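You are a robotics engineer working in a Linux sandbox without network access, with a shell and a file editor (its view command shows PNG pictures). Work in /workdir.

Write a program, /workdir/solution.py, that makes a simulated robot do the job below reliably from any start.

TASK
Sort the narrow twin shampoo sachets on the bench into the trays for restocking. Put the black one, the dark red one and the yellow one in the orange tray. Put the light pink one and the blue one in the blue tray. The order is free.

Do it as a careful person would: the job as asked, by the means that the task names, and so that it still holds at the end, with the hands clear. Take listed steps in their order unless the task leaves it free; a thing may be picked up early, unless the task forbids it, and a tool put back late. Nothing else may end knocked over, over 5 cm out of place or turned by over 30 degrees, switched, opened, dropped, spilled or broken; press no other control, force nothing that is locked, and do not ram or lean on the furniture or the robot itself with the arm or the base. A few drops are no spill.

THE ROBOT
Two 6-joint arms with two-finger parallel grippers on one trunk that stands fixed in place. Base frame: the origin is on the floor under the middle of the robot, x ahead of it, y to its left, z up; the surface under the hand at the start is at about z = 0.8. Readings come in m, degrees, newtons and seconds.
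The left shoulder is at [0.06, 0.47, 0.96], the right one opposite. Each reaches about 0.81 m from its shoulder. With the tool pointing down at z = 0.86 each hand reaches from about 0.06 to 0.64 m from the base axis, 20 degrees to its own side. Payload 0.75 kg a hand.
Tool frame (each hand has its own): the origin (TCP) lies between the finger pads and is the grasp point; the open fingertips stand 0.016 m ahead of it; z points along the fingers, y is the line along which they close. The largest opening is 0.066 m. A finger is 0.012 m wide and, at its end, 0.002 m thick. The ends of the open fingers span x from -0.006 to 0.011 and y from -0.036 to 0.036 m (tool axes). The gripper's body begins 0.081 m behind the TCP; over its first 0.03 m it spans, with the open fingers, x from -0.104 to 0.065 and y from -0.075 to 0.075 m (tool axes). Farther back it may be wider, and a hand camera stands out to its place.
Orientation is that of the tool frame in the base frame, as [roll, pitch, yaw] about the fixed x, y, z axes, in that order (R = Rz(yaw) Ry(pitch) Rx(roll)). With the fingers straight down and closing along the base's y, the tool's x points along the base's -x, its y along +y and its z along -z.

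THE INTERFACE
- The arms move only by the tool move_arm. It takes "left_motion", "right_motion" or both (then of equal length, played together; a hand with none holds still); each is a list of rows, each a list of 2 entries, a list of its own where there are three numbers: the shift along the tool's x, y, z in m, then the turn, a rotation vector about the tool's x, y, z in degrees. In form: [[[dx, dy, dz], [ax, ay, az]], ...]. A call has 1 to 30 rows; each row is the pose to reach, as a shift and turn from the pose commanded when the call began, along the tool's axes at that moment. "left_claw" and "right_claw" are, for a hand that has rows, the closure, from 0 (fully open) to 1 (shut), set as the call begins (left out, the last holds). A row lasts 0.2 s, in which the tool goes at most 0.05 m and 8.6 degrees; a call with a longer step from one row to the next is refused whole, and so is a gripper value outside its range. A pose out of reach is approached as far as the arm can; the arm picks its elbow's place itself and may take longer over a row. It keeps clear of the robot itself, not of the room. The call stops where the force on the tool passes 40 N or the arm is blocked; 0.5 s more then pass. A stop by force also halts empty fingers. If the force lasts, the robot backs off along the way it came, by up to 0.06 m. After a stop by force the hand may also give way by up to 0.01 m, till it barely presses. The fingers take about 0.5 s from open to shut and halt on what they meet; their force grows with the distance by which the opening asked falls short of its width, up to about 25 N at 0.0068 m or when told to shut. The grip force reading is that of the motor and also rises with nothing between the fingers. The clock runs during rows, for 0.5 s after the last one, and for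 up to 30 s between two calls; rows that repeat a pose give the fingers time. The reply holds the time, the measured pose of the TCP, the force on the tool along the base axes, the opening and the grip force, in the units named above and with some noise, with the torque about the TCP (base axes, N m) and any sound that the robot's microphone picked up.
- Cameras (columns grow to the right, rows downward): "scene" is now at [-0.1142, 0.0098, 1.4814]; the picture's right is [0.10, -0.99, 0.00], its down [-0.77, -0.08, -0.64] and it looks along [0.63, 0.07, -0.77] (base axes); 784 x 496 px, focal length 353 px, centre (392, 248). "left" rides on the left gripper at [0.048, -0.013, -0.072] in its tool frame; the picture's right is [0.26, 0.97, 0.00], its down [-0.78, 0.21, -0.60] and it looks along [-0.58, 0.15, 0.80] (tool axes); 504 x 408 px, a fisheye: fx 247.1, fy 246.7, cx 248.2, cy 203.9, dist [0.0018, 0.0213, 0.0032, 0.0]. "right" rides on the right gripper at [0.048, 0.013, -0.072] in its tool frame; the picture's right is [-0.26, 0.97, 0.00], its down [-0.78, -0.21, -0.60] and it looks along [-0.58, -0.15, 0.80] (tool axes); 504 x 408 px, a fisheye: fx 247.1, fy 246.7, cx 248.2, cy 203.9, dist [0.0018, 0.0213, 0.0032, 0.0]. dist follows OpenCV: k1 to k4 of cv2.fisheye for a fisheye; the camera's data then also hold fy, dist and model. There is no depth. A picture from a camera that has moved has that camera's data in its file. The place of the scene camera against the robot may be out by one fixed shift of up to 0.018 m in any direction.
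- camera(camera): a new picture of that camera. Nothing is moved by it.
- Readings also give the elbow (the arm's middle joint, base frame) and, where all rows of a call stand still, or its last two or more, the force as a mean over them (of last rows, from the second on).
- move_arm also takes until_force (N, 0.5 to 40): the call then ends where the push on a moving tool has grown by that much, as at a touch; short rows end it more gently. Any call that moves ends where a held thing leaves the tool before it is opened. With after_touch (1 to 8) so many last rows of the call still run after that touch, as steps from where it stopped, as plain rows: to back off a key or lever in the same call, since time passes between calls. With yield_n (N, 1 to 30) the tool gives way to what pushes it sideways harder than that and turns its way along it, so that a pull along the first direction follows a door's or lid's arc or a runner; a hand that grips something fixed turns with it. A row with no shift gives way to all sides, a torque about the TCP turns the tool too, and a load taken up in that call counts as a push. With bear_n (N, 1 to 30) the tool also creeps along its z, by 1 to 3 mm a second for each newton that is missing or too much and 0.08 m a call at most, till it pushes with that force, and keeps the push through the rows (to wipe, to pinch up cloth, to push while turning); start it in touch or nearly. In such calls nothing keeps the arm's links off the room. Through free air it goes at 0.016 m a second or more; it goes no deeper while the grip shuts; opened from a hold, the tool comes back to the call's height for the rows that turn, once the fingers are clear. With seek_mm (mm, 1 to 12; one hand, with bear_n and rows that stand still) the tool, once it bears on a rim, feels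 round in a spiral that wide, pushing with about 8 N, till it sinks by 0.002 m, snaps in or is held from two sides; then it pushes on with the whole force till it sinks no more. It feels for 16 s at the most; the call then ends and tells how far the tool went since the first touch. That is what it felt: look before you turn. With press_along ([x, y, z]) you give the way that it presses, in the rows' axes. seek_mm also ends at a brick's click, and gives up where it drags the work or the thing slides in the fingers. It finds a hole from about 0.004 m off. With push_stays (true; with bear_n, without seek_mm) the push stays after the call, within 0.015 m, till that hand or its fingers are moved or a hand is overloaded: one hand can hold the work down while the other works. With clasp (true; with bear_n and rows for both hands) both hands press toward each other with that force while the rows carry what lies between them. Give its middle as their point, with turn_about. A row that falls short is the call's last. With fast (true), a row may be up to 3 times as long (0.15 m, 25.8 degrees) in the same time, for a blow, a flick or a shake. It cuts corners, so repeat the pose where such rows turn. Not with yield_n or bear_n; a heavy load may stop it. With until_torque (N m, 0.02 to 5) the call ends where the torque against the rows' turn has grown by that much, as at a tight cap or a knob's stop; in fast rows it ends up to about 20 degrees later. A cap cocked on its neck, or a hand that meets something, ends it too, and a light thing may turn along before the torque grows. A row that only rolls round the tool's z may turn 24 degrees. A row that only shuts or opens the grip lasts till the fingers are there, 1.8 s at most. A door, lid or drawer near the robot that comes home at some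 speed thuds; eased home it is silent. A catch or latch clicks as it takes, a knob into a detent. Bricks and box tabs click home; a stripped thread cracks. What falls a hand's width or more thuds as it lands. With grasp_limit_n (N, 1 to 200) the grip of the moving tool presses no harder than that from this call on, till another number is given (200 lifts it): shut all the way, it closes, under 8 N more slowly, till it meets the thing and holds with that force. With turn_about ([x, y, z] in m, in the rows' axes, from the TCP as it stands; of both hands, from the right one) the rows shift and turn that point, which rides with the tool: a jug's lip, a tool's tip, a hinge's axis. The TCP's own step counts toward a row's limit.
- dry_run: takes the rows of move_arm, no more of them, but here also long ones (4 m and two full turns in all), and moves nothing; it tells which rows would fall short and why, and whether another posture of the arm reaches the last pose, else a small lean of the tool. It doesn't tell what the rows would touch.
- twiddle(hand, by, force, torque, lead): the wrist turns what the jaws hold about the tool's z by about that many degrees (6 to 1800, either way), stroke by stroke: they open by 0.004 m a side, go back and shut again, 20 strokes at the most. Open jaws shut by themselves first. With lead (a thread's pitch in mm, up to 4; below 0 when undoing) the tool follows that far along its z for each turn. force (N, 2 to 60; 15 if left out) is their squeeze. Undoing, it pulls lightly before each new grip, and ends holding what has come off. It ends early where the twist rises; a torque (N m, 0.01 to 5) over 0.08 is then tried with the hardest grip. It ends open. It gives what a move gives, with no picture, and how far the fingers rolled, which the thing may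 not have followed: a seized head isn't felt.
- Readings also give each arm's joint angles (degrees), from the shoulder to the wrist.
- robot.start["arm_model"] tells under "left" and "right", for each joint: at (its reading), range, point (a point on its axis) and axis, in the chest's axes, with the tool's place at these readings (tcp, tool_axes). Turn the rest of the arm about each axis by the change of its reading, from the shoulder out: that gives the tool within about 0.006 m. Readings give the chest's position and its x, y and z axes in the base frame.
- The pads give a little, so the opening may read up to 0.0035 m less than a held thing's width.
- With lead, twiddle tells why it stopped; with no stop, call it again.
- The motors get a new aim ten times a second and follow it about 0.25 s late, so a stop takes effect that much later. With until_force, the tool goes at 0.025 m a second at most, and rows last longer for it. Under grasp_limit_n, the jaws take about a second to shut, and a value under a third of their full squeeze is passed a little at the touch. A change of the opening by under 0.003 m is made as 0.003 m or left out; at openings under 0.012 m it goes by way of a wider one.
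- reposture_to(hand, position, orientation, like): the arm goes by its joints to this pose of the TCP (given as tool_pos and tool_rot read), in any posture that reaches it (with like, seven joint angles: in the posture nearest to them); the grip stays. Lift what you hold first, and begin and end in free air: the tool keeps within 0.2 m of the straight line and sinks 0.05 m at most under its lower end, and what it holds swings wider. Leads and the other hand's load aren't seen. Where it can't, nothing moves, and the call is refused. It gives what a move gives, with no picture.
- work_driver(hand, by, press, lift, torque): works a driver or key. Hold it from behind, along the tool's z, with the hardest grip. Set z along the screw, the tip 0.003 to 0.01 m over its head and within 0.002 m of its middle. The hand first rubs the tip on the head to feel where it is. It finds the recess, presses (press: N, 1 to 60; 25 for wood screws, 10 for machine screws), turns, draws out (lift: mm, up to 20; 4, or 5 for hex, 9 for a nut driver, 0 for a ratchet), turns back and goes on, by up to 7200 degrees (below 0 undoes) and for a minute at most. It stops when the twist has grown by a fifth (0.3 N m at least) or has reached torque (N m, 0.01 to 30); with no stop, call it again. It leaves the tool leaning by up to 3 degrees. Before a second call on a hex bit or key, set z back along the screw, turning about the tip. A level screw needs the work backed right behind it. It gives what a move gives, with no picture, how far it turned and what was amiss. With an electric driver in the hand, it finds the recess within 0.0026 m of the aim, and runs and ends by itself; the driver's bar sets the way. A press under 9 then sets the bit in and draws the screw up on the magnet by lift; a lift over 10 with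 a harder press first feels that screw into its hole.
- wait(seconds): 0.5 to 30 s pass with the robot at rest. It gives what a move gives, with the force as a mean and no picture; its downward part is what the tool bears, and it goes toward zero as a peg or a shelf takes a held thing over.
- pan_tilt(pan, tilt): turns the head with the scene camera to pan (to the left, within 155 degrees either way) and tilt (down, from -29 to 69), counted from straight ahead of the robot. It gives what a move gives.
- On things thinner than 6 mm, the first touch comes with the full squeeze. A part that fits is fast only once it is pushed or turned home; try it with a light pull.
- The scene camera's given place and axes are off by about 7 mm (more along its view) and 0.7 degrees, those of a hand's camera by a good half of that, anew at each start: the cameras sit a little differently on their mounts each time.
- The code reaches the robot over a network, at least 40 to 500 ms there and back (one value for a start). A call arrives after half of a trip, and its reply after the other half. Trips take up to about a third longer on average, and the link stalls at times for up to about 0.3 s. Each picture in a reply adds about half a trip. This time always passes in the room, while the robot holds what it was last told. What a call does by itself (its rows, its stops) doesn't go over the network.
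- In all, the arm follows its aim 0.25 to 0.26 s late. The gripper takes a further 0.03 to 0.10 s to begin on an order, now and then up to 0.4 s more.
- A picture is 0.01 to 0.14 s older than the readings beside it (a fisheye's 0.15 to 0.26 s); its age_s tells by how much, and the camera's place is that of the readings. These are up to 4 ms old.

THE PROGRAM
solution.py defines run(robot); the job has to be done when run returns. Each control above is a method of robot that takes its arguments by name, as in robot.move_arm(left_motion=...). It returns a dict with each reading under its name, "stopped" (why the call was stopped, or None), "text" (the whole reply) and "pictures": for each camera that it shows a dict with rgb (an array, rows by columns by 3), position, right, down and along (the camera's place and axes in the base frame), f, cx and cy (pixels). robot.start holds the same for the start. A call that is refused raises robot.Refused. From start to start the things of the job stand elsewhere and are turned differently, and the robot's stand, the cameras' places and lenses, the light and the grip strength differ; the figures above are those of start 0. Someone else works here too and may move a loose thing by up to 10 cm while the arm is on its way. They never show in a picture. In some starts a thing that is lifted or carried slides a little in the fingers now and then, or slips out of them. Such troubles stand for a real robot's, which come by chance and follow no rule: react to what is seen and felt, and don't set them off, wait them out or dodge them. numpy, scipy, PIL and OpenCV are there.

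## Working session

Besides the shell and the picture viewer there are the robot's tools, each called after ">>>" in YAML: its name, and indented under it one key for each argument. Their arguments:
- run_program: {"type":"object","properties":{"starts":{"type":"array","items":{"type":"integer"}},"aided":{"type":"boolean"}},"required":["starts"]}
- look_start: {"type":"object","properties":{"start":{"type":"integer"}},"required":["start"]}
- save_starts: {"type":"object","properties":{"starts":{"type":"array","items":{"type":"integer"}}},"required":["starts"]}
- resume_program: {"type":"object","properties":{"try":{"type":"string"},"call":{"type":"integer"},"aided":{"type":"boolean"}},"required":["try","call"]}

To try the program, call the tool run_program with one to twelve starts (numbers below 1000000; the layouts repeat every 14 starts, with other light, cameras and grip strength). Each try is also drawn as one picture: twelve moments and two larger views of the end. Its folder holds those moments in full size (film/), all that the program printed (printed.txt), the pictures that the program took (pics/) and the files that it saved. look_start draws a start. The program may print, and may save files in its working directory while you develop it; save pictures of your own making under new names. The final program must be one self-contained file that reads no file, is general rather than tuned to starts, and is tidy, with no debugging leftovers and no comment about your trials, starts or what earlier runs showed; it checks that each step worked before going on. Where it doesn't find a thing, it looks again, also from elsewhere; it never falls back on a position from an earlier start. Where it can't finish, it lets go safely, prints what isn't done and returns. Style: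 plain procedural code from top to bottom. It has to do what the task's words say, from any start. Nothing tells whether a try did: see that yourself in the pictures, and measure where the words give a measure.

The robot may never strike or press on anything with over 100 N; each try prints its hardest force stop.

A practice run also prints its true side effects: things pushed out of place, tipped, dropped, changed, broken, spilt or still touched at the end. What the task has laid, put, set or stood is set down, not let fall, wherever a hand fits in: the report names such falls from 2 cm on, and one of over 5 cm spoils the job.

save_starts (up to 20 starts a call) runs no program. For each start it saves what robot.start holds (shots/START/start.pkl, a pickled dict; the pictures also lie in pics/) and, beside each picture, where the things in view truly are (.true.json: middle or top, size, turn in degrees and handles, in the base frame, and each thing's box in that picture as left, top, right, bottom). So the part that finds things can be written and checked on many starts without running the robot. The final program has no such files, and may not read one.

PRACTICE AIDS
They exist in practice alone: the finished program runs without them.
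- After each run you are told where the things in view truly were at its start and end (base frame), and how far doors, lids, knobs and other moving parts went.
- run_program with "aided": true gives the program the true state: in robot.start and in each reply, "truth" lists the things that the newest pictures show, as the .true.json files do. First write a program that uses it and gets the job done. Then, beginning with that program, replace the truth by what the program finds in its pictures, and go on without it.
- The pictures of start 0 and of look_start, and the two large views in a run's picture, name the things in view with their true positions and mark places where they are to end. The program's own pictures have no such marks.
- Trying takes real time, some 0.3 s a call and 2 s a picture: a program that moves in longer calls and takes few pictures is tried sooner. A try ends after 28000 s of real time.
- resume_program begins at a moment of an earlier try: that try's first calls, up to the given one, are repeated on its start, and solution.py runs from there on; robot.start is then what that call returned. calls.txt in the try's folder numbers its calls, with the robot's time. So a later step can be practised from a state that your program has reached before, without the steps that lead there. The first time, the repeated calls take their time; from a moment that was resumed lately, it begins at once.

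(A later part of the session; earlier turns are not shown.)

>>> run_program:
  starts: [28,29,30,31,32,33,34]

```text
start 28: the program ran to its end; ended at 329 s after 198 calls; force stops 0; side effects: none; picture: runs/017_start28/film.png
truly, at the start (base frame, m): shampoo twin sachet middle [0.281, -0.04, 0.808], turned 95.0 degrees; softener tray middle [0.579, -0.046, 0.83], turned 3.0 degrees; shampoo twin sachet middle [0.325, 0.374, 0.809], turned 107.0 degrees; orange powder tray middle [0.605, 0.175, 0.83], turned 97.0 degrees; shampoo twin sachet middle [0.263, -0.227, 0.808], turned 80.0 degrees; shampoo twin sachet middle [0.346, 0.211, 0.809], turned 93.0 degrees; shampoo twin sachet middle [0.546, 0.472, 0.808], turned -23.0 degrees
truly, at the end (base frame, m): shampoo twin sachet middle [0.567, -0.056, 0.808]; softener tray middle [0.579, -0.046, 0.83], turned 3.0 degrees; shampoo twin sachet middle [0.618, 0.169, 0.81]; orange powder tray middle [0.605, 0.175, 0.83], turned 97.0 degrees; shampoo twin sachet middle [0.588, -0.021, 0.81]; shampoo twin sachet middle [0.588, 0.181, 0.809]; shampoo twin sachet middle [0.631, 0.172, 0.817]
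truly, parts that move: kitchen scale tare button slides from 0 (shut) to 2 (open) mm: -0 at the start, -0 to -0 on the way, -0 at the end; middle bench drawer slides from 0 (shut) to 330 (open) mm: -0 at the start, -0 to -0 on the way, -0 at the end; left bench drawer slides from 0 (shut) to 330 (open) mm: 0 at the start, 0 to 0 on the way, 0 at the end; spray bottle trigger turns from 0 (shut) to 20 (open) degrees: -0 at the start, -0 to -0 on the way, -0 at the end
4. ]
    pinch 0.007 [-0.0045  0.001   0.0004] 0.0018 33.3
    shut 0.0018 32.2
  tray [ 0.6035  0.1806 96.4929]
  close [ 0.6075  0.181  96.3626]
  release 6.9 [0.6325 0.1802 0.8414] [-0.0024  0.0023 -0.0032] [17. -8.] 32.2
  in tray {'yellow': 0.0, 'dark red': 0.0, 'black': 0.01, 'blue': 0.0, 'light pink': 0.0, 'back': 0.96}
survey 0 {'orange tray': [0.61, 0.169, 97.422], 'blue tray': [0.586, -0.056, 3.377], 'yellow': [0.544, 0.466, 66.681], 'blue': [0.272, -0.052, 5.439], 'light pink': [0.254, -0.24, 169.896]} {}
('yellow', 'left', None) 135.2
    tilt [0.  0.9 0.2 0.1 0.  0.6] 0.96
  yellow: at the touch z 0.8174, off 0.0036 -0.0024, tilt [1.5 4.9]
    pinch 0.0054 [-0.0007 -0.0006  0.    ] 0.004 3.9
  tray [ 0.6046  0.1818 96.3884]
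  close [ 0.6083  0.1822 95.8378]
  release 6.9 [0.6331 0.1834 0.8464] [-0.0017  0.0003 -0.0038] [17. -8.] 2.6
  in tray {'yellow': 0.49, 'dark red': 0.01, 'black': 0.01, 'blue': 0.0, 'light pink': 0.0, 'back': 0.85}
survey 0 {'orange tray': [0.61, 0.169, 97.301], 'blue tray': [0.586, -0.056, 3.433], 'blue': [0.272, -0.052, 5.398], 'light pink': [0.254, -0.24, 169.865]} {}
('blue', 'right', None) 201.9
    tilt [ 1.   0.9 -1.8  0.2 -0.2 -0. ] 0.92
  blue: at the touch z 0.8193, off 0.0026 0.0024, tilt [ 1.3 -0.5]
    pinch 0.0049 [ 0.     -0.0024 -0.0003] 0.0035 2.6
   STOP 141 stopped in row 1 (right hand): the held thing left the tool; the commanded pose is now the measured one
  tray [ 0.5832 -0.0555  1.3711]
  close [ 0.5718 -0.052   1.4423]
  release 20.5 [ 0.5672 -0.0744  0.8506] [-0.0018  0.0015  0.0015] [15. 11.] 2.0
  in tray {'yellow': 0.0, 'dark red': 0.0, 'black': 0.06, 'blue': 0.47, 'light pink': 0.0, 'back': 0.28}
survey 0 {'orange tray': [0.61, 0.169, 97.284], 'blue tray': [0.586, -0.056, 3.384], 'light pink': [0.254, -0.24, 169.975]} {}
('light pink', 'right', None) 261.9
    tilt [ 0.3  0.6 -2.4  0.1 -0.2 -0.2] 0.94
  light pink: at the touch z 0.8179, off 0.0016 0.0045, tilt [ 2.  -0.4]
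   STOP 176 stopped in row 1 (right hand): the held thing left the tool; the commanded pose is now the measured one
    pinch 0.0065 [-0.0014 -0.0013  0.0001] 0.0019 29.3
  tray [ 0.5866 -0.0524  1.9399]
  close [ 0.5866 -0.0497  0.9365]
  release 9.0 [ 0.5745 -0.0259  0.8426] [-0.0008 -0.0003  0.0019] [23. 20.] 1.7
  in tray {'yellow': 0.0, 'dark red': 0.01, 'black': 0.07, 'blue': 0.32, 'light pink': 0.01, 'back': 1.07}
survey 0 {'orange tray': [0.61, 0.169, 97.299], 'blue tray': [0.586, -0.056, 3.362]} {}
real 764 cpu 47

start 29: the program ran to its end; ended at 364 s after 200 calls; force stops 2, the hardest at 40 N; side effects: none; picture: runs/017_start29/film.png
truly, at the start (base frame, m): shampoo twin sachet middle [0.324, -0.086, 0.808], turned -175.0 degrees; softener tray middle [0.482, -0.081, 0.83], turned -85.0 degrees; shampoo twin sachet middle [0.282, 0.221, 0.809], turned 35.0 degrees; orange powder tray middle [0.606, 0.166, 0.83], turned -73.0 degrees; shampoo twin sachet middle [0.368, -0.306, 0.808], turned 118.0 degrees; shampoo twin sachet middle [0.288, 0.065, 0.809], turned -150.0 degrees; shampoo twin sachet middle [0.4, 0.375, 0.808], turned 115.0 degrees; middle bench drawer middle [0.407, -0.23, 0.664], slid to -0.0 (shut 0.0, open 0.33)
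truly, at the end (base frame, m): shampoo twin sachet middle [0.509, -0.07, 0.808]; softener tray middle [0.482, -0.081, 0.83], turned -85.0 degrees; shampoo twin sachet middle [0.634, 0.174, 0.809]; orange powder tray middle [0.606, 0.166, 0.83], turned -73.0 degrees; shampoo twin sachet middle [0.452, -0.08, 0.809]; shampoo twin sachet middle [0.626, 0.165, 0.816]; shampoo twin sachet middle [0.577, 0.168, 0.809]; kitchen scale tare button middle [0.514, -0.39, 0.819], slid to -0.0 (shut 0.0, open 0.002)
truly, parts that move: middle bench drawer slides from 0 (shut) to 330 (open) mm: -0 at the start, -0 to -0 on the way, -0 at the end; kitchen scale tare button slides from 0 (shut) to 2 (open) mm: -0 at the start, -0 to -0 on the way, -0 at the end; right bench drawer slides from 0 (shut) to 330 (open) mm: 0 at the start, 0 to 0 on the way, 0 at the end
0.14}
survey 0 {'orange tray': [0.624, 0.166, 107.659], 'blue tray': [0.5, -0.081, 94.418], 'yellow': [0.411, 0.371, 25.362], 'dark red': [0.296, 0.22, 125.205], 'black': [0.303, 0.064, 120.998]} {}
('yellow', 'left', None) 154.6
    tilt [-0.6  0.1  0.9  0.1 -0.1  0. ] 0.96
  yellow: at the touch z 0.8165, off 0.0078 -0.0040, tilt [-0.6 -0. ]
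   STOP 100 stopped in row 1 (left hand): the held thing left the tool; the commanded pose is now the measured one
    pinch 0.0051 [-0.0039  0.0012  0.0001] 0.0034 5.0
  tray [  0.6054   0.1682 109.2506]
  close [  0.6022   0.1731 109.2244]
  release 8.5 [0.5814 0.1695 0.8327] [ 0.0022 -0.0013  0.003 ] [ 5. -3.] 2.3
   STOP 114 stopped in row 4 (left hand): the force on the tool passed its limit at 40 N (the readings are from after the stop); the commanded pose is now the measured one
   STOP 117 stopped in row 3 (left hand): the force on the tool passed its limit at 40 N (the readings are from after the stop); the commanded pose is now the measured one
  in tray {'yellow': 0.72, 'dark red': 0.0, 'black': 0.0, 'blue': 0.0, 'light pink': 0.0, 'back': 0.0}
survey 0 {'orange tray': [0.624, 0.166, 107.86], 'blue tray': [0.5, -0.081, 94.411], 'dark red': [0.296, 0.22, 125.059], 'black': [0.303, 0.064, 120.619]} {}
('dark red', 'left', None) 226.0
    tilt [ 0.3  0.5  0.6  0.  -0.1 -0. ] 0.97
  dark red: at the touch z 0.8165, off 0.0047 0.0027, tilt [-0.8  0.5]
   STOP 140 stopped in row 1 (left hand): the held thing left the tool; the commanded pose is now the measured one
    pinch 0.0061 [-0.0021  0.0021 -0.0001] 0.0042 1.7
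  tray [  0.6052   0.1696 109.2359]
  close [  0.6044   0.1693 109.0737]
  release 5.8 [0.6293 0.1757 0.8406] [ 0.0007 -0.0018  0.0019] [15. -8.] 1.1
  in tray {'yellow': 0.72, 'dark red': 0.8, 'black': 0.0, 'blue': 0.0, 'light pink': 0.0, 'back': 0.0}
survey 0 {'orange tray': [0.624, 0.166, 107.748], 'blue tray': [0.5, -0.081, 94.342], 'black': [0.302, 0.064, 120.669]} {}
('black', 'left', None) 296.8
    tilt [ 0.  -0.   0.7 -0.2 -0.2 -0.1] 0.96
  black: at the touch z 0.8168, off 0.0061 0.0018, tilt [-0.8  0.5]
    pinch 0.0064 [-0.0015  0.0012  0.    ] 0.0036 2.4
  tray [  0.6056   0.169  108.8694]
  close None
  release 5.9 [0.6308 0.174  0.8457] [-0.0003  0.0005 -0.0017] [16. -8.] 2.2
  in tray {'yellow': 0.73, 'dark red': 0.29, 'black': 0.31, 'blue': 0.0, 'light pink': 0.0, 'back': 0.48}
survey 0 {'orange tray': [0.624, 0.166, 107.628], 'blue tray': [0.5, -0.081, 94.462]} {}
real 786 cpu 42

start 30: the program ran to its end; ended at 620 s after 337 calls; force stops 0; side effects: none; picture: runs/017_start30/film.png
truly, at the start (base frame, m): shampoo twin sachet middle [0.309, -0.113, 0.808], turned 135.0 degrees; softener tray middle [0.661, -0.132, 0.83], turned 171.0 degrees; shampoo twin sachet middle [0.378, 0.204, 0.809], turned -42.0 degrees; orange powder tray middle [0.604, 0.111, 0.83], turned 90.0 degrees; shampoo twin sachet middle [0.433, -0.256, 0.808], turned 56.0 degrees; shampoo twin sachet middle [0.45, -0.111, 0.809], turned 3.0 degrees; shampoo twin sachet middle [0.555, 0.411, 0.808], turned 68.0 degrees; left bench drawer middle [0.457, 0.213, 0.664], slid to 0.0 (shut 0.0, open 0.33)
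truly, at the end (base frame, m): shampoo twin sachet middle [0.665, -0.158, 0.809]; softener tray middle [0.661, -0.132, 0.83], turned 171.0 degrees; shampoo twin sachet middle [0.628, 0.129, 0.809]; orange powder tray middle [0.604, 0.111, 0.83], turned 90.0 degrees; shampoo twin sachet middle [0.652, -0.1, 0.809]; shampoo twin sachet middle [0.304, 0.03, 0.805]; shampoo twin sachet middle [0.571, 0.13, 0.81]
truly, parts that move: left bench drawer slides from 0 (shut) to 330 (open) mm: 0 at the start, 0 to 0 on the way, 0 at the end; middle bench drawer slides from 0 (shut) to 330 (open) mm: -0 at the start, -0 to -0 on the way, -0 at the end; kitchen scale tare button slides from 0 (shut) to 2 (open) mm: -0 at the start, -0 to -0 on the way, -0 at the end; spray bottle trigger turns from 0 (shut) to 20 (open) degrees: -0 at the start, -0 to -0 on the way, -0 at the end
': [0.665, -0.147, 169.797], 'black': [0.452, -0.121, 92.713]} {}
('black', 'right', array([3.30000000e-01, 3.00000000e-02, 6.16213689e+01])) 346.0
    tilt [ 0.2  1.1  1.2 -0.   0.1  0.3] 0.97
  black: at the touch z 0.8148, off 0.0027 -0.0029, tilt [0.4 2.3]
   STOP 214 stopped in row 1 (right hand): the held thing left the tool; the commanded pose is now the measured one
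    pinch 0.004 [ 0.     -0.0011  0.0005] 0.0019 32.7
survey 0 {'orange tray': [0.613, 0.096, 269.15], 'blue tray': [0.664, -0.147, 169.766], 'black': [0.321, 0.044, 60.823]} {}
('black', 'left', None) 397.2
    tilt [-2.3  0.5  1.  -0.1  0.3 -0.4] 0.95
  black: at the touch z 0.8162, off 0.0004 -0.0061, tilt [-0.1 -3.9]
    pinch 0.0048 [-0.0004  0.      0.    ] 0.0044 1.7
    shut 0.0 26.1
survey 0 {'orange tray': [0.613, 0.096, 269.278], 'blue tray': [0.664, -0.147, 169.878], 'black': [0.293, -0.005, 48.545]} {}
('black', 'left', None) 436.3
    tilt [ 0.1  0.6  2.9  0.2  0.2 -0.4] 0.96
  black: at the touch z 0.8161, off 0.0004 -0.0057, tilt [-0.6 -3.5]
    pinch 0.004 [-0.0002  0.0002  0.0007] 0.0019 32.7
    shut 0.0015 33.1
  tray None
survey 0 {'orange tray': [0.613, 0.096, 269.27], 'blue tray': [0.664, -0.147, 169.755], 'black': [0.317, -0.015, 84.882]} {}
('black', 'left', None) 494.2
    tilt [ 1.8 -1.4  0.1  0.   0.1 -0.6] 0.95
  black: at the touch z 0.8151, off 0.0042 0.0007, tilt [ 1.4 -2.7]
    pinch 0.005 [-0.0011  0.0007 -0.0002] 0.0019 31.4
    shut 0.0 25.7
survey 0 {'orange tray': [0.613, 0.097, 269.204], 'blue tray': [0.664, -0.147, 169.768], 'black': [0.329, 0.008, 72.051]} {}
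('black', 'left', None) 531.8
    tilt [-0.4  0.5  1.5 -0.1  0.1 -0.5] 0.95
  black: at the touch z 0.8149, off 0.0033 0.0022, tilt [ 0.8 -2.7]
    pinch 0.005 [-0.0005  0.0009 -0.0003] 0.0019 31.4
  tray None
    shut 0.0015 33.5
survey 0 {'orange tray': [0.613, 0.097, 269.266], 'blue tray': [0.664, -0.147, 169.743], 'black': [0.309, 0.019, 72.363]} {}
survey 25 {'orange tray': [0.607, 0.098, 268.402], 'blue tray': [0.657, -0.144, 169.872], 'black': [0.306, 0.021, 72.928]} {}
survey -25 {'orange tray': [0.618, 0.094, 269.101], 'blue tray': [0.671, -0.151, 169.802], 'black': [0.311, 0.016, 72.439]} {}
survey left {'orange tray': [0.612, 0.11, 90.621], 'blue tray': [0.671, -0.151, 169.802], 'black': [0.309, 0.025, 76.827]} {}
survey right {'orange tray': [0.612, 0.11, 90.621], 'blue tray': [0.663, -0.131, 171.865]} {}
Not done: the black sachet isn't seen in the orange tray.
real 1189 cpu 92

start 31: the program ran to its end; ended at 337 s after 215 calls; force stops 0; side effects: none; picture: runs/017_start31/film.png
truly, at the start (base frame, m): shampoo twin sachet middle [0.303, -0.004, 0.808], turned -144.0 degrees; softener tray middle [0.53, -0.037, 0.83], turned -170.0 degrees; shampoo twin sachet middle [0.28, 0.165, 0.809], turned 146.0 degrees; orange powder tray middle [0.654, 0.173, 0.83], turned 15.0 degrees; shampoo twin sachet middle [0.369, -0.213, 0.808], turned -154.0 degrees; shampoo twin sachet middle [0.491, 0.137, 0.809], turned 0.0 degrees; shampoo twin sachet middle [0.471, 0.511, 0.808], turned 72.0 degrees; kitchen scale tare button middle [0.514, -0.34, 0.819], slid to -0.0 (shut 0.0, open 0.002); kitchen scale middle [0.6, -0.285, 0.809], turned -90.0 degrees
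truly, at the end (base frame, m): shampoo twin sachet middle [0.518, -0.062, 0.809]; softener tray middle [0.53, -0.037, 0.83], turned -170.0 degrees; shampoo twin sachet middle [0.671, 0.189, 0.814]; orange powder tray middle [0.654, 0.173, 0.83], turned 15.0 degrees; shampoo twin sachet middle [0.529, -0.004, 0.808]; shampoo twin sachet middle [0.669, 0.183, 0.818]; shampoo twin sachet middle [0.669, 0.177, 0.814]; kitchen scale tare button middle [0.514, -0.34, 0.819], slid to -0.0 (shut 0.0, open 0.002)
truly, parts that move: kitchen scale tare button slides from 0 (shut) to 2 (open) mm: -0 at the start, -0 to -0 on the way, -0 at the end
 0 {'orange tray': [0.647, 0.187, 15.195], 'blue tray': [0.521, -0.02, 9.954], 'yellow': [0.471, 0.604, 162.057], 'dark red': [0.275, 0.177, 55.795], 'black': [0.482, 0.151, 90.694]} {}
('dark red', 'left', None) 140.6
    tilt [-1.  -1.2  4.3 -0.   0.3 -0.5] 0.94
  dark red: at the touch z 0.8165, off 0.0017 -0.0003, tilt [ 0.4 -1.5]
    pinch 0.0046 [-0.0009  0.0021 -0.0003] 0.002 31.0
  tray [ 0.6526  0.1725 15.8594]
  close [ 0.6525  0.1728 15.2927]
  release 20.1 [0.6376 0.1919 0.8507] [-0.0012  0.0015 -0.0021] [16. -8.] 3.5
  in tray {'yellow': 0.0, 'dark red': 0.74, 'black': 0.0, 'blue': 0.0, 'light pink': 0.0, 'back': 0.0}
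survey 0 {'orange tray': [0.647, 0.187, 15.16], 'blue tray': [0.522, -0.02, 9.919], 'yellow': [0.471, 0.604, 162.123], 'black': [0.482, 0.151, 90.717]} {}
('yellow', 'left', None) 192.6
    tilt [-0.   0.1 -0.   0.1 -0.  -0.2] 0.97
  yellow: at the touch z 0.8165, off 0.0062 0.0026, tilt [ 0.4 -1.4]
    pinch 0.0042 [-0.0006 -0.001   0.0001] 0.0036 5.1
   STOP 145 stopped in row 5 (left hand): the held thing left the tool; the commanded pose is now the measured one
  tray [ 0.6503  0.1733 15.3337]
  close [ 0.6509  0.1712 15.3818]
  release 8.3 [0.6591 0.1485 0.8428] [-0.0008  0.0004 -0.0002] [ 26. -14.] 1.5
  in tray {'yellow': 0.74, 'dark red': 0.74, 'black': 0.0, 'blue': 0.0, 'light pink': 0.0, 'back': 0.0}
survey 0 {'orange tray': [0.647, 0.187, 15.174], 'blue tray': [0.522, -0.02, 9.954], 'black': [0.482, 0.151, 90.587]} {}
('black', 'left', None) 245.5
    tilt [ 0.2 -0.6  1.4  0.   0.1 -0.2] 0.97
  black: at the touch z 0.8167, off -0.0164 -0.0055, tilt [ 0.9 -1.7]
    pinch 0.0039 [-0.0015 -0.0002  0.0008] 0.0043 2.1
  tray [ 0.652   0.1727 15.5451]
  close [ 0.6524  0.1713 15.5792]
  release 7.8 [0.6395 0.1425 0.8474] [ 0.0004 -0.0005  0.0032] [ 22. -13.] 2.4
  in tray {'yellow': 0.27, 'dark red': 0.18, 'black': 0.03, 'blue': 0.0, 'light pink': 0.0, 'back': 0.03}
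survey 0 {'orange tray': [0.647, 0.187, 15.128], 'blue tray': [0.522, -0.02, 9.961]} {}
survey 25 {'orange tray': [0.636, 0.186, 15.217], 'blue tray': [0.513, -0.021, 10.07]} {}
survey -25 {'orange tray': [0.659, 0.188, 14.866], 'blue tray': [0.531, -0.021, 9.587]} {}
survey left {'orange tray': [0.656, 0.176, 15.089], 'blue tray': [0.529, -0.035, 190.298]} {}
survey right {'orange tray': [0.656, 0.176, 15.089], 'blue tray': [0.536, -0.048, 187.346]} {}
The black sachet was laid in the orange tray and is nowhere else, but it shows poorly there.
real 1337 cpu 64

start 32: the program ran to its end; ended at 320 s after 205 calls; force stops 4, the hardest at 40 N; side effects: none; picture: runs/017_start32/film.png
truly, at the start (base frame, m): shampoo twin sachet middle [0.437, -0.152, 0.808], turned 174.0 degrees; softener tray middle [0.656, -0.197, 0.83], turned 48.0 degrees; shampoo twin sachet middle [0.388, 0.229, 0.809], turned 16.0 degrees; orange powder tray middle [0.587, 0.044, 0.83], turned -161.0 degrees; shampoo twin sachet middle [0.31, -0.249, 0.808], turned 47.0 degrees; shampoo twin sachet middle [0.267, -0.034, 0.809], turned 101.0 degrees; shampoo twin sachet middle [0.513, 0.249, 0.808], turned -98.0 degrees
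truly, at the end (base frame, m): shampoo twin sachet middle [0.656, -0.2, 0.826]; softener tray middle [0.656, -0.197, 0.83], turned 48.0 degrees; shampoo twin sachet middle [0.578, 0.014, 0.817]; orange powder tray middle [0.574, 0.039, 0.83], turned -163.0 degrees; shampoo twin sachet middle [0.627, -0.2, 0.81]; shampoo twin sachet middle [0.566, -0.002, 0.809]; shampoo twin sachet middle [0.555, 0.058, 0.809]; kitchen scale tare button middle [0.514, -0.49, 0.819], slid to -0.0 (shut 0.0, open 0.002)
truly, parts that move: kitchen scale tare button slides from 0 (shut) to 2 (open) mm: -0 at the start, -0 to -0 on the way, -0 at the end; spray bottle trigger turns from 0 (shut) to 20 (open) degrees: -0 at the start, -0 to -0 on the way, -0 at the end; left bench drawer slides from 0 (shut) to 330 (open) mm: 0 at the start, 0 to 0 on the way, 0 at the end; middle bench drawer slides from 0 (shut) to 330 (open) mm: -0 at the start, -0 to -0 on the way, -0 at the end
 0.6544 -0.1959 51.8024]
  close [ 0.6602 -0.2005 51.3418]
  release 6.5 [ 0.6801 -0.2163  0.8411] [-0.0032 -0.0015 -0.0046] [24. 10.] 33.3
   STOP 85 stopped in row 1 (right hand): the force on the tool passed its limit at 40 N (the readings are from after the stop); the commanded pose is now the measured one
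  in tray {'yellow': 0.0, 'dark red': 0.25, 'black': 0.02, 'blue': 0.11, 'light pink': 0.36, 'back': 0.12}
survey 0 {'orange tray': [0.601, 0.033, 18.14], 'blue tray': [0.665, -0.209, 226.86], 'yellow': [0.526, 0.241, 172.77], 'dark red': [0.403, 0.222, 104.424], 'black': [0.268, -0.042, 10.333]} {}
('yellow', 'left', None) 137.0
    tilt [-3.7 -4.9  6.9 -0.   0.2 -1. ] 0.97
  yellow: at the touch z 0.8160, off 0.0032 -0.0003, tilt [-1.3 -6. ]
   STOP 107 stopped in row 1 (left hand): the held thing left the tool; the commanded pose is now the measured one
    pinch 0.0045 [0.0013 0.0003 0.0002] 0.0043 2.1
  tray [ 0.5805  0.0281 16.382 ]
  close [ 0.5793  0.0321 16.7555]
  release 24.9 [0.5583 0.0503 0.8568] [-0.0008  0.0003 -0.0008] [ 15. -13.] 1.5
  in tray {'yellow': 0.75, 'dark red': 0.0, 'black': 0.0, 'blue': 0.0, 'light pink': 0.0, 'back': 0.0}
survey 0 {'orange tray': [0.601, 0.033, 18.136], 'blue tray': [0.665, -0.209, 226.773], 'dark red': [0.403, 0.222, 104.594], 'black': [0.268, -0.042, 10.728]} {}
('black', 'left', None) 195.3
    tilt [-0.  -0.4  3.3  0.3  0.2 -0.8] 0.96
  black: at the touch z 0.8157, off 0.0075 -0.0018, tilt [-0.9 -6.2]
    pinch 0.0056 [0.0024 0.0011 0.0001] 0.002 31.0
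  tray [ 0.5814  0.0275 15.8792]
  close [ 0.5853  0.0309 18.6412]
  release 13.0 [5.614e-01 5.000e-04 8.440e-01] [ 0.0004  0.0006 -0.0026] [ 23. -21.] 2.8
  in tray {'yellow': 0.76, 'dark red': 0.08, 'black': 0.47, 'blue': 0.0, 'light pink': 0.0, 'back': 0.43}
survey 0 {'orange tray': [0.588, 0.028, 15.954], 'blue tray': [0.664, -0.208, 226.96], 'dark red': [0.403, 0.222, 104.523]} {}
('dark red', 'left', None) 263.3
    tilt [ 0.3  0.3  0.5 -0.3  0.5 -0.8] 0.97
  dark red: at the touch z 0.8165, off 0.0049 0.0034, tilt [-0.8 -5.7]
    pinch 0.0048 [-0.0011  0.0023  0.0001] 0.002 29.3
  tray [ 0.5708  0.0227 13.4287]
  close [ 0.5701  0.0257 14.6363]
  release 10.1 [0.5764 0.0041 0.8493] [0.0029 0.0011 0.0022] [ 25. -23.] 0.0
    shut 0.0 25.8
  in tray {'yellow': 0.72, 'dark red': 0.9, 'black': 0.12, 'blue': 0.0, 'light pink': 0.0, 'back': 0.1}
survey 0 {'orange tray': [0.588, 0.028, 15.889], 'blue tray': [0.664, -0.208, 226.897]} {}
real 731 cpu 47

start 33: the program ran to its end; ended at 335 s after 213 calls; force stops 0; side effects: none; picture: runs/017_start33/film.png
truly, at the start (base frame, m): shampoo twin sachet middle [0.26, -0.115, 0.808], turned -52.0 degrees; softener tray middle [0.585, -0.083, 0.83], turned 21.0 degrees; shampoo twin sachet middle [0.392, 0.137, 0.809], turned -172.0 degrees; orange powder tray middle [0.625, 0.149, 0.83], turned -150.0 degrees; shampoo twin sachet middle [0.258, -0.268, 0.808], turned 81.0 degrees; shampoo twin sachet middle [0.302, 0.076, 0.809], turned -169.0 degrees; shampoo twin sachet middle [0.349, 0.341, 0.808], turned -64.0 degrees; kitchen scale tare button middle [0.514, -0.39, 0.819], slid to -0.0 (shut 0.0, open 0.002); kitchen scale middle [0.6, -0.335, 0.809], turned -90.0 degrees
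truly, at the end (base frame, m): shampoo twin sachet middle [0.575, -0.117, 0.81]; softener tray middle [0.583, -0.14, 0.83], turned 20.0 degrees; shampoo twin sachet middle [0.644, 0.123, 0.815]; orange powder tray middle [0.624, 0.15, 0.83], turned -150.0 degrees; shampoo twin sachet middle [0.604, -0.165, 0.809]; shampoo twin sachet middle [0.65, 0.121, 0.808]; shampoo twin sachet middle [0.599, 0.18, 0.81]; kitchen scale tare button middle [0.514, -0.39, 0.819], slid to -0.0 (shut 0.0, open 0.002)
truly, parts that move: kitchen scale tare button slides from 0 (shut) to 2 (open) mm: -0 at the start, -0 to -0 on the way, -0 at the end; middle bench drawer slides from 0 (shut) to 330 (open) mm: -0 at the start, -0 to -0 on the way, -0 at the end; spray bottle trigger turns from 0 (shut) to 20 (open) degrees: -0 at the start, -0 to -0 on the way, -0 at the end
 -1.388000e-01  2.031358e+02]
  close [ 5.814000e-01 -1.412000e-01  2.027885e+02]
  release 3.9 [ 0.5726 -0.1164  0.8397] [-0.0015 -0.0004 -0.0018] [ 8. 12.] 30.9
  tray [ 5.795000e-01 -1.378000e-01  2.033067e+02]
  close [ 5.81000e-01 -1.41500e-01  2.02794e+02]
  release 3.9 [ 0.5722 -0.1167  0.8397] [ 0.0012 -0.0011  0.0005] [ 8. 12.] 31.7
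  in tray {'yellow': 0.0, 'dark red': 0.0, 'black': 0.01, 'blue': 0.01, 'light pink': 0.77, 'back': 0.96}
survey 0 {'orange tray': [0.669, 0.156, 29.436], 'blue tray': [0.623, -0.144, 200.448], 'yellow': [0.374, 0.35, 26.908], 'dark red': [0.422, 0.141, 96.874], 'black': [0.325, 0.08, 100.76]} {}
('yellow', 'left', None) 153.2
    tilt [-0.   2.1 -0.4  0.  -0.1  0.1] 0.95
  yellow: at the touch z 0.8170, off 0.0063 -0.0027, tilt [-1.   1.9]
    pinch 0.0063 [-0.0023  0.0011  0.001 ] 0.0029 2.6
  tray [ 0.6242  0.1502 29.6155]
  close [ 0.6228  0.1492 29.3987]
  release 16.7 [0.6039 0.1638 0.8447] [0.0008 0.0009 0.0035] [10. -6.] 1.5
  in tray {'yellow': 0.75, 'dark red': 0.0, 'black': 0.0, 'blue': 0.0, 'light pink': 0.0, 'back': 0.0}
survey 0 {'orange tray': [0.668, 0.156, 29.338], 'blue tray': [0.623, -0.144, 200.439], 'dark red': [0.422, 0.141, 97.018], 'black': [0.325, 0.079, 100.652]} {}
('black', 'left', None) 212.9
    tilt [ 0.2 -1.2 -0.2  0.2 -0.2  0.1] 0.94
  black: at the touch z 0.8153, off 0.0047 0.0010, tilt [0.1 1.4]
    pinch 0.0035 [-0.0019  0.0013  0.0004] 0.0019 33.4
  tray [ 0.6256  0.1486 29.9751]
  close [ 0.6304  0.1456 71.0121]
  release 8.8 [0.6414 0.1251 0.8433] [-0.0007  0.0026  0.0023] [ 23. -14.] 2.2
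  in tray {'yellow': 0.75, 'dark red': 0.11, 'black': 0.28, 'blue': 0.0, 'light pink': 0.0, 'back': 0.38}
survey 0 {'orange tray': [0.668, 0.156, 29.226], 'blue tray': [0.622, -0.144, 200.452], 'dark red': [0.422, 0.14, 97.025]} {}
('dark red', 'left', None) 273.6
    tilt [-0.5 -0.1  1.3 -0.  -0.1  0.1] 0.95
  dark red: at the touch z 0.8153, off 0.0063 0.0023, tilt [-0.3  1. ]
    pinch 0.0059 [-0.0031 -0.0015  0.0004] 0.004 1.3
   STOP 191 stopped in row 3 (left hand): the held thing left the tool; the commanded pose is now the measured one
  tray [ 0.6245  0.148  29.784 ]
  close [ 0.6652  0.1728 30.2735]
  release 8.8 [0.6386 0.1308 0.8483] [ 0.001  -0.0002 -0.0011] [ 23. -14.] 1.7
  in tray {'yellow': 0.74, 'dark red': 0.8, 'black': 0.04, 'blue': 0.0, 'light pink': 0.0, 'back': 0.01}
survey 0 {'orange tray': [0.668, 0.156, 29.057], 'blue tray': [0.623, -0.144, 200.412]} {}
real 780 cpu 45

start 34: the program ran to its end; ended at 372 s after 196 calls; force stops 1, the hardest at 40 N; side effects: none; picture: runs/017_start34/film.png
truly, at the start (base frame, m): shampoo twin sachet middle [0.289, -0.119, 0.808], turned 53.0 degrees; softener tray middle [0.66, -0.076, 0.83], turned 14.0 degrees; shampoo twin sachet middle [0.286, 0.233, 0.809], turned -152.0 degrees; orange powder tray middle [0.618, 0.123, 0.83], turned 176.0 degrees; shampoo twin sachet middle [0.393, -0.307, 0.808], turned 63.0 degrees; shampoo twin sachet middle [0.411, 0.105, 0.809], turned 22.0 degrees; shampoo twin sachet middle [0.465, 0.357, 0.808], turned 103.0 degrees
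truly, at the end (base frame, m): shampoo twin sachet middle [0.644, -0.044, 0.809]; softener tray middle [0.66, -0.076, 0.83], turned 15.0 degrees; shampoo twin sachet middle [0.62, 0.085, 0.809]; orange powder tray middle [0.618, 0.123, 0.83], turned 176.0 degrees; shampoo twin sachet middle [0.653, -0.105, 0.809]; shampoo twin sachet middle [0.607, 0.09, 0.816]; shampoo twin sachet middle [0.604, 0.14, 0.81]; kitchen scale tare button middle [0.514, -0.39, 0.819], slid to -0.0 (shut 0.0, open 0.002)
truly, parts that move: kitchen scale tare button slides from 0 (shut) to 2 (open) mm: -0 at the start, -0 to -0 on the way, -0 at the end; right bench drawer slides from 0 (shut) to 330 (open) mm: 0 at the start, 0 to 0 on the way, 0 at the end; spray bottle trigger turns from 0 (shut) to 20 (open) degrees: -0 at the start, -0 to -0 on the way, -0 at the end
 1.166000e-01 1.766296e+02]
  release 7.3 [0.6217 0.0911 0.8417] [-0.003  -0.     -0.0001] [ 25. -16.] 1.3
  in tray {'yellow': 0.74, 'dark red': 0.67, 'black': 0.0, 'blue': 0.0, 'light pink': 0.0, 'back': 0.0}
survey 0 {'orange tray': [0.64, 0.136, 175.185], 'blue tray': [0.682, -0.066, 13.621], 'black': [0.423, 0.124, 112.296], 'blue': [0.292, -0.104, 143.132], 'light pink': [0.394, -0.297, 152.893]} {}
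('black', 'left', None) 143.9
    tilt [ 0.1  0.1  1.4  0.   0.1 -0.6] 0.96
  black: at the touch z 0.8148, off 0.0046 0.0017, tilt [ 1.8 -2.9]
    pinch 0.0064 [-0.0017  0.      0.    ] 0.0037 1.4
  tray [6.146000e-01 1.224000e-01 1.774828e+02]
  close [6.582000e-01 1.144000e-01 1.769683e+02]
  release 7.0 [0.6131 0.0912 0.8465] [-0.0038  0.0023 -0.0025] [ 23. -15.] 0.1
    shut 0.0 25.8
  in tray {'yellow': 0.74, 'dark red': 0.07, 'black': 0.44, 'blue': 0.0, 'light pink': 0.0, 'back': 0.54}
survey 0 {'orange tray': [0.64, 0.137, 175.114], 'blue tray': [0.682, -0.066, 13.616], 'blue': [0.292, -0.104, 143.092], 'light pink': [0.395, -0.297, 152.911]} {}
('light pink', 'right', None) 206.4
    tilt [ 1.6 -1.3 -0.3 -0.  -0.  -0.3] 0.97
  light pink: at the touch z 0.8168, off 0.0016 0.0041, tilt [ 0.7 -2. ]
    pinch 0.005 [-0.0029 -0.0008 -0.0004] 0.0037 2.4
  tray [ 0.6676 -0.0799 13.0875]
  close [ 0.6681 -0.077  13.9882]
  release 21.8 [ 0.6514 -0.1025  0.8337] [-0.0048 -0.0037  0.0016] [31. 12.] 2.2
  in tray {'yellow': 0.0, 'dark red': 0.0, 'black': 0.0, 'blue': 0.05, 'light pink': 0.61, 'back': 0.0}
survey 0 {'orange tray': [0.64, 0.137, 175.192], 'blue tray': [0.682, -0.066, 13.723], 'blue': [0.292, -0.104, 143.092]} {}
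('blue', 'right', None) 277.4
    tilt [-0.1 -1.1 -0.8 -0.1 -0.3 -0.2] 0.97
  blue: at the touch z 0.8179, off -0.0008 0.0027, tilt [-0.3 -2.4]
   STOP 169 stopped in row 1 (right hand): the held thing left the tool; the commanded pose is now the measured one
    pinch 0.0042 [-0.0018 -0.0007  0.0007] 0.0043 0.8
  tray [ 0.6634 -0.0813 14.6838]
  close [ 0.6632 -0.0803 12.653 ]
  release 14.3 [ 0.6351 -0.0654  0.8457] [-0.0018  0.0014 -0.0011] [30. 21.] 2.0
   STOP 187 stopped in row 3 (right hand): the force on the tool passed its limit at 40 N (the readings are from after the stop); the commanded pose is now the measured one
  in tray {'yellow': 0.0, 'dark red': 0.0, 'black': 0.01, 'blue': 0.44, 'light pink': 0.47, 'back': 0.2}
survey 0 {'orange tray': [0.64, 0.137, 175.08], 'blue tray': [0.682, -0.067, 13.805]} {}
real 779 cpu 53
```

```bash
cd /workdir; cat runs/017_start30/printed.txt | cut -c1-260
```

```text
survey 0 {'orange tray': [0.613, 0.096, 269.1], 'blue tray': [0.664, -0.147, 169.744], 'yellow': [0.567, 0.401, 160.093], 'dark red': [0.384, 0.191, 46.827], 'black': [0.452, -0.121, 92.675], 'blue': [0.31, -0.125, 43.265], 'light pink': [0.427, -0.263, 145.17
('yellow', 'left', None) 9.4
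    tilt [ 0.2 -2.5  1.2 -0.1 -0.  -0.5] 0.96
  yellow: at the touch z 0.8161, off 0.0045 -0.0000, tilt [ 0.4 -2.5]
    pinch 0.006 [-0.0007  0.0008  0.0003] 0.0041 3.0
  tray [6.014000e-01 1.150000e-01 2.692286e+02]
  close [6.043000e-01 1.123000e-01 2.699124e+02]
  release 18.3 [0.5824 0.1281 0.8449] [-0.0009 -0.0001  0.0029] [10. -7.] 2.4
  in tray {'yellow': 0.66, 'dark red': 0.0, 'black': 0.0, 'blue': 0.0, 'light pink': 0.0, 'back': 0.0}
survey 0 {'orange tray': [0.613, 0.096, 269.219], 'blue tray': [0.665, -0.147, 169.69], 'dark red': [0.385, 0.191, 47.11], 'black': [0.452, -0.121, 92.694], 'blue': [0.31, -0.125, 43.367], 'light pink': [0.427, -0.263, 145.211]} {}
('dark red', 'left', None) 73.9
    tilt [-1.2 -0.   3.6  0.1  0.3 -0.3] 0.96
  dark red: at the touch z 0.8159, off 0.0028 -0.0017, tilt [-0.5 -3.3]
    pinch 0.005 [-0.0006  0.0011 -0.0002] 0.0033 1.7
  tray [ 0.6004  0.1256 89.7471]
  close [ 0.6009  0.1198 87.881 ]
  release 8.0 [0.6249 0.1252 0.8425] [ 0.0004 -0.0006  0.001 ] [ 20. -12.] 1.5
  in tray {'yellow': 0.64, 'dark red': 0.67, 'black': 0.0, 'blue': 0.0, 'light pink': 0.05, 'back': 0.0}
survey 0 {'orange tray': [0.613, 0.096, 269.209], 'blue tray': [0.664, -0.147, 169.757], 'black': [0.452, -0.121, 92.796], 'blue': [0.31, -0.125, 43.449], 'light pink': [0.427, -0.263, 145.114]} {}
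('blue', 'right', None) 135.5
    tilt [-1.8  1.1  4.7 -0.   0.1  0.3] 0.96
  blue: at the touch z 0.8147, off 0.0065 0.0037, tilt [-0.2  2.1]
    pinch 0.0044 [-0.0009 -0.0008  0.0003] 0.0033 3.5
   STOP 97 stopped in row 6 (right hand): the held thing left the tool; the commanded pose is now the measured one
  tray [ 6.614000e-01 -1.255000e-01  1.728275e+02]
  close [ 6.609000e-01 -1.290000e-01  1.720722e+02]
  release 25.7 [ 0.6446 -0.1502  0.8567] [ 0.0004 -0.002  -0.0003] [22. 12.] 2.6
  in tray {'yellow': 0.0, 'dark red': 0.0, 'black': 0.05, 'blue': 0.68, 'light pink': 0.0, 'back': 0.13}
survey 0 {'orange tray': [0.613, 0.096, 269.207], 'blue tray': [0.664, -0.147, 169.749], 'black': [0.452, -0.121, 92.764], 'light pink': [0.427, -0.263, 145.212]} {}
('light pink', 'right', None) 200.2
    tilt [-0.1 -0.5  1.1  0.1  0.2  0.3] 0.96
  light pink: at the touch z 0.8162, off 0.0041 0.0061, tilt [-0.5  1.7]
   STOP 135 stopped in row 1 (right hand): the held thing left the tool; the commanded pose is now the measured one
    pinch 0.0038 [-0.0014 -0.0007  0.0011] 0.0044 1.5
  tray [ 6.610000e-01 -1.262000e-01  1.729693e+02]
  close [ 6.613000e-01 -1.283000e-01  1.716417e+02]
  release 12.9 [ 0.639  -0.1014  0.8427] [ 0.0002 -0.002  -0.0027] [26. 17.] 1.7
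  in tray {'yellow': 0.0, 'dark red': 0.21, 'black': 0.05, 'blue': 0.63, 'light pink': 0.56, 'back': 0.15}
survey 0 {'orange tray': [0.613, 0.096, 269.123], 'blue tray': [0.664, -0.147, 169.798], 'black': [0.452, -0.121, 92.741]} {}
('black', 'left', None) 279.3
    tilt [ 2.1 -0.9  5.1 -0.  -0.2 -0. ] 0.88
survey 0 {'orange tray': [0.613, 0.096, 269.156], 'blue tray': [0.665, -0.147, 169.797], 'black': [0.452, -0.121, 92.713]} {}
('black', 'right', array([3.30000000e-01, 3.00000000e-02, 6.16213689e+01])) 346.0
    tilt [ 0.2  1.1  1.2 -0.   0.1  0.3] 0.97
  black: at the touch z 0.8148, off 0.0027 -0.0029, tilt [0.4 2.3]
   STOP 214 stopped in row 1 (right hand): the held thing left the tool; the commanded pose is now the measured one
    pinch 0.004 [ 0.     -0.0011  0.0005] 0.0019 32.7
survey 0 {'orange tray': [0.613, 0.096, 269.15], 'blue tray': [0.664, -0.147, 169.766], 'black': [0.321, 0.044, 60.823]} {}
('black', 'left', None) 397.2
    tilt [-2.3  0.5  1.  -0.1  0.3 -0.4] 0.95
  black: at the touch z 0.8162, off 0.0004 -0.0061, tilt [-0.1 -3.9]
    pinch 0.0048 [-0.0004  0.      0.    ] 0.0044 1.7
    shut 0.0 26.1
survey 0 {'orange tray': [0.613, 0.096, 269.278], 'blue tray': [0.664, -0.147, 169.878], 'black': [0.293, -0.005, 48.545]} {}
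('black', 'left', None) 436.3
    tilt [ 0.1  0.6  2.9  0.2  0.2 -0.4] 0.96
  black: at the touch z 0.8161, off 0.0004 -0.0057, tilt [-0.6 -3.5]
    pinch 0.004 [-0.0002  0.0002  0.0007] 0.0019 32.7
    shut 0.0015 33.1
  tray None
survey 0 {'orange tray': [0.613, 0.096, 269.27], 'blue tray': [0.664, -0.147, 169.755], 'black': [0.317, -0.015, 84.882]} {}
('black', 'left', None) 494.2
    tilt [ 1.8 -1.4  0.1  0.   0.1 -0.6] 0.95
  black: at the touch z 0.8151, off 0.0042 0.0007, tilt [ 1.4 -2.7]
    pinch 0.005 [-0.0011  0.0007 -0.0002] 0.0019 31.4
    shut 0.0 25.7
survey 0 {'orange tray': [0.613, 0.097, 269.204], 'blue tray': [0.664, -0.147, 169.768], 'black': [0.329, 0.008, 72.051]} {}
('black', 'left', None) 531.8
    tilt [-0.4  0.5  1.5 -0.1  0.1 -0.5] 0.95
  black: at the touch z 0.8149, off 0.0033 0.0022, tilt [ 0.8 -2.7]
    pinch 0.005 [-0.0005  0.0009 -0.0003] 0.0019 31.4
  tray None
    shut 0.0015 33.5
survey 0 {'orange tray': [0.613, 0.097, 269.266], 'blue tray': [0.664, -0.147, 169.743], 'black': [0.309, 0.019, 72.363]} {}
survey 25 {'orange tray': [0.607, 0.098, 268.402], 'blue tray': [0.657, -0.144, 169.872], 'black': [0.306, 0.021, 72.928]} {}
survey -25 {'orange tray': [0.618, 0.094, 269.101], 'blue tray': [0.671, -0.151, 169.802], 'black': [0.311, 0.016, 72.439]} {}
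survey left {'orange tray': [0.612, 0.11, 90.621], 'blue tray': [0.671, -0.151, 169.802], 'black': [0.309, 0.025, 76.827]} {}
survey right {'orange tray': [0.612, 0.11, 90.621], 'blue tray': [0.663, -0.131, 171.865]} {}
Not done: the black sachet isn't seen in the orange tray.
real 1189 cpu 92
```

View /workdir/runs/017_start30/film.png

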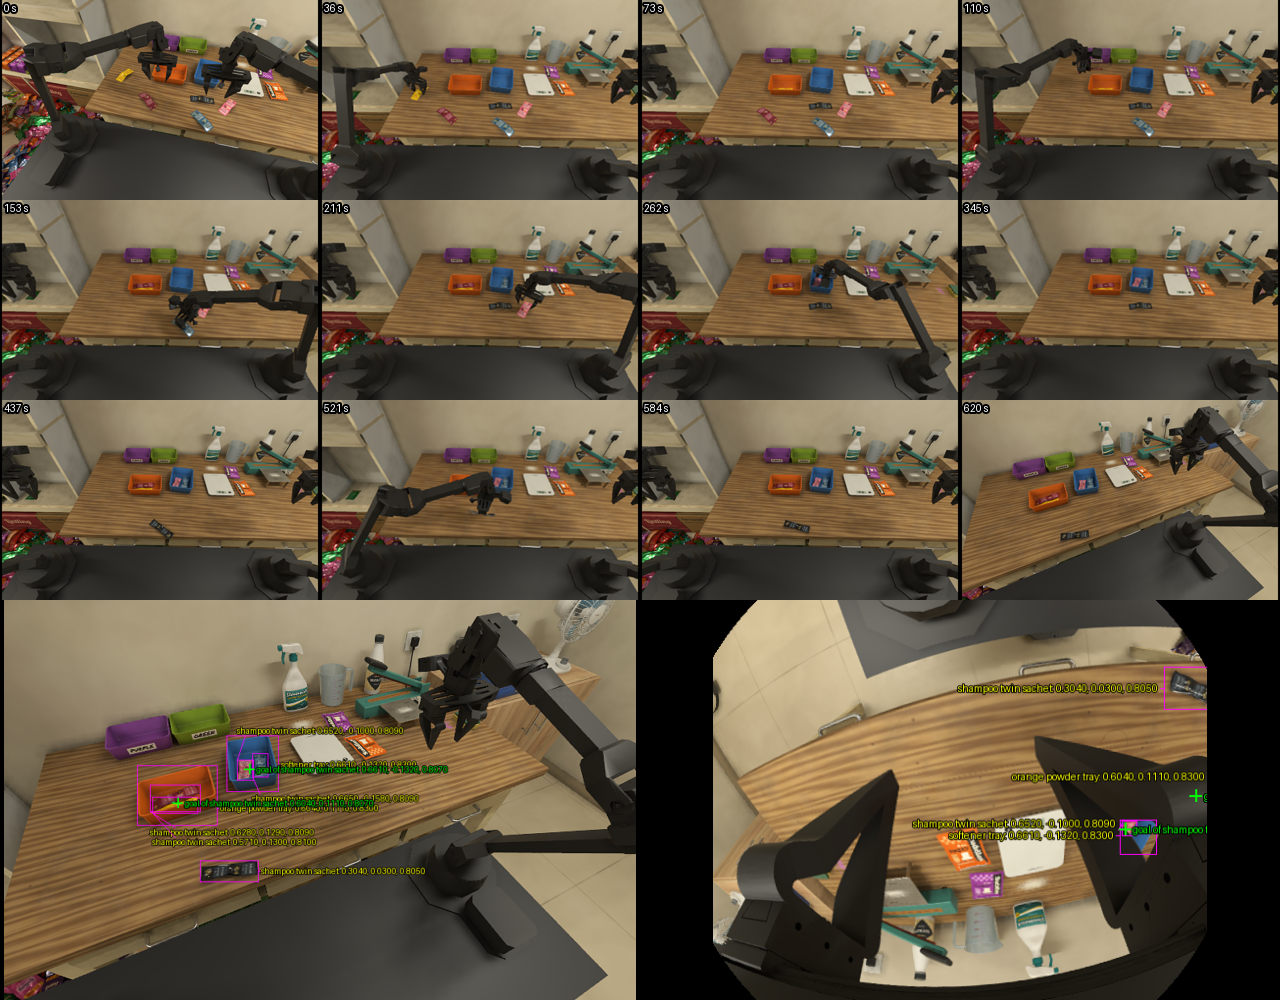

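```bash
cd /workdir/dev; cat show.py pv2.py replay.py ed.py
```

```text
import sys,pickle,numpy as np
np.set_printoptions(precision=4,suppress=True,linewidth=220)
st,L=pickle.load(open(f'/workdir/runs/{sys.argv[1]}/log.pkl','rb'))
a,b=int(sys.argv[2]),int(sys.argv[3])
for i,(n,kw,r) in enumerate(L[a-1:b],a):
    if n=='camera': print(i,'camera',kw['camera']); continue
    hs=[h for h in('left','right') if h+'_motion' in kw or kw.get('hand')==h]
    o={k:(round(v,3) if isinstance(v,float) else v) for k,v in kw.items() if 'motion' not in k}
    s=f"{i} {r['time_s']:.1f} {n[:4]} {o}"
    for h in hs:
        rows=kw.get(h+'_motion',[[[0]*3]*2])
        s+=f" {h[0]} n{len(rows)} d{(np.array(rows[-1][0])*1000).round(0)} -> {np.array(r[h+'_tool_pos'])} F{np.array(r[h+'_wrist_force'])} op {r[h+'_opening']} g {r[h+'_finger_force']}"
    print(s,(r['stopped'] or '')[:50])
"""pv2.py cols scale run:call,call ..."""
import sys,pickle,numpy as np,cv2
cols=int(sys.argv[1]); sc=float(sys.argv[2]); ims=[]
for a in sys.argv[3:]:
    run,calls=a.split(':'); st,L=pickle.load(open(f'/workdir/runs/{run}/log.pkl','rb'))
    for i in map(int,calls.split(',')):
        n,kw,r=L[i-1]; assert n=='camera',(i,n)
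        im=r['pictures'][kw['camera']]['rgb'].copy()
        if im.shape[1]!=504: im=np.ascontiguousarray(im[40:448,140:644])
        im=np.ascontiguousarray(im[:320])
        cv2.putText(im,f'{run[9:]}:{i}',(10,25),0,0.8,(255,255,0),2); ims.append(cv2.resize(im,None,fx=sc,fy=sc,interpolation=cv2.INTER_AREA))
while len(ims)%cols: ims.append(ims[0]*0)
cv2.imwrite('/workdir/my/a.png',np.vstack([np.hstack(ims[i:i+cols]) for i in range(0,len(ims),cols)])[...,::-1])
"""replay.load(run, upto) -> (module, state) after replaying the run's own solution on its log"""
import sys,pickle,types,numpy as np,io,contextlib
np.set_printoptions(precision=4,suppress=True,linewidth=200)
def load(run,upto,quiet=True):
    st,L=pickle.load(open(f'/workdir/runs/{run}/log.pkl','rb'))
    src=open(f'/workdir/runs/{run}/solution.py').read().split('\nLIMIT = ')[0]
    M=types.ModuleType('m'); exec(src,M.__dict__)
    class Stop(BaseException): pass
    class R:
        start=st; n=0
        class Refused(Exception): pass
        def __getattr__(s,name):
            def call(**kw):
                if R.n>=min(upto,len(L)):
                    f=sys._getframe(1)
                    R.frames=[]
                    while f: R.frames.append((f.f_code.co_name,dict(f.f_locals))); f=f.f_back
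                    raise Stop
                n,k,r=L[R.n]; R.n+=1
                assert n==name,(R.n,n,name)
                return r
            return call
    try:
        with contextlib.redirect_stdout(io.StringIO() if quiet else sys.stdout): M.run(R())
    except Stop: pass
    S=[l['state'] for n,l in R.frames if 'state' in l][0]
    return M,S,dict(R.frames[::-1])
import re
class Ed:
    def __init__(s,f='main.py'): s.f=f; s.s=open(f).read()
    def rep(s,a,b):
        assert s.s.count(a)==1,(s.s.count(a),a)
        s.s=s.s.replace(a,b)
    def _m(s,name):
        m=re.search(r'^def %s\(.*?(?=^\n\n|\Z)'%name,s.s,re.S|re.M); assert m,name
        return m
    def func(s,name,new):
        m=s._m(name); s.s=s.s[:m.start()]+new.strip('\n')+'\n'+s.s[m.end():]
    def before(s,name,new):
        m=s._m(name); s.s=s.s[:m.start()]+new.strip('\n')+'\n\n\n'+s.s[m.start():]
    def drop(s,name):
        m=s._m(name); s.s=s.s[:m.start()]+s.s[m.end()+2:]
    def save(s): open(s.f,'w').write(s.s)
```

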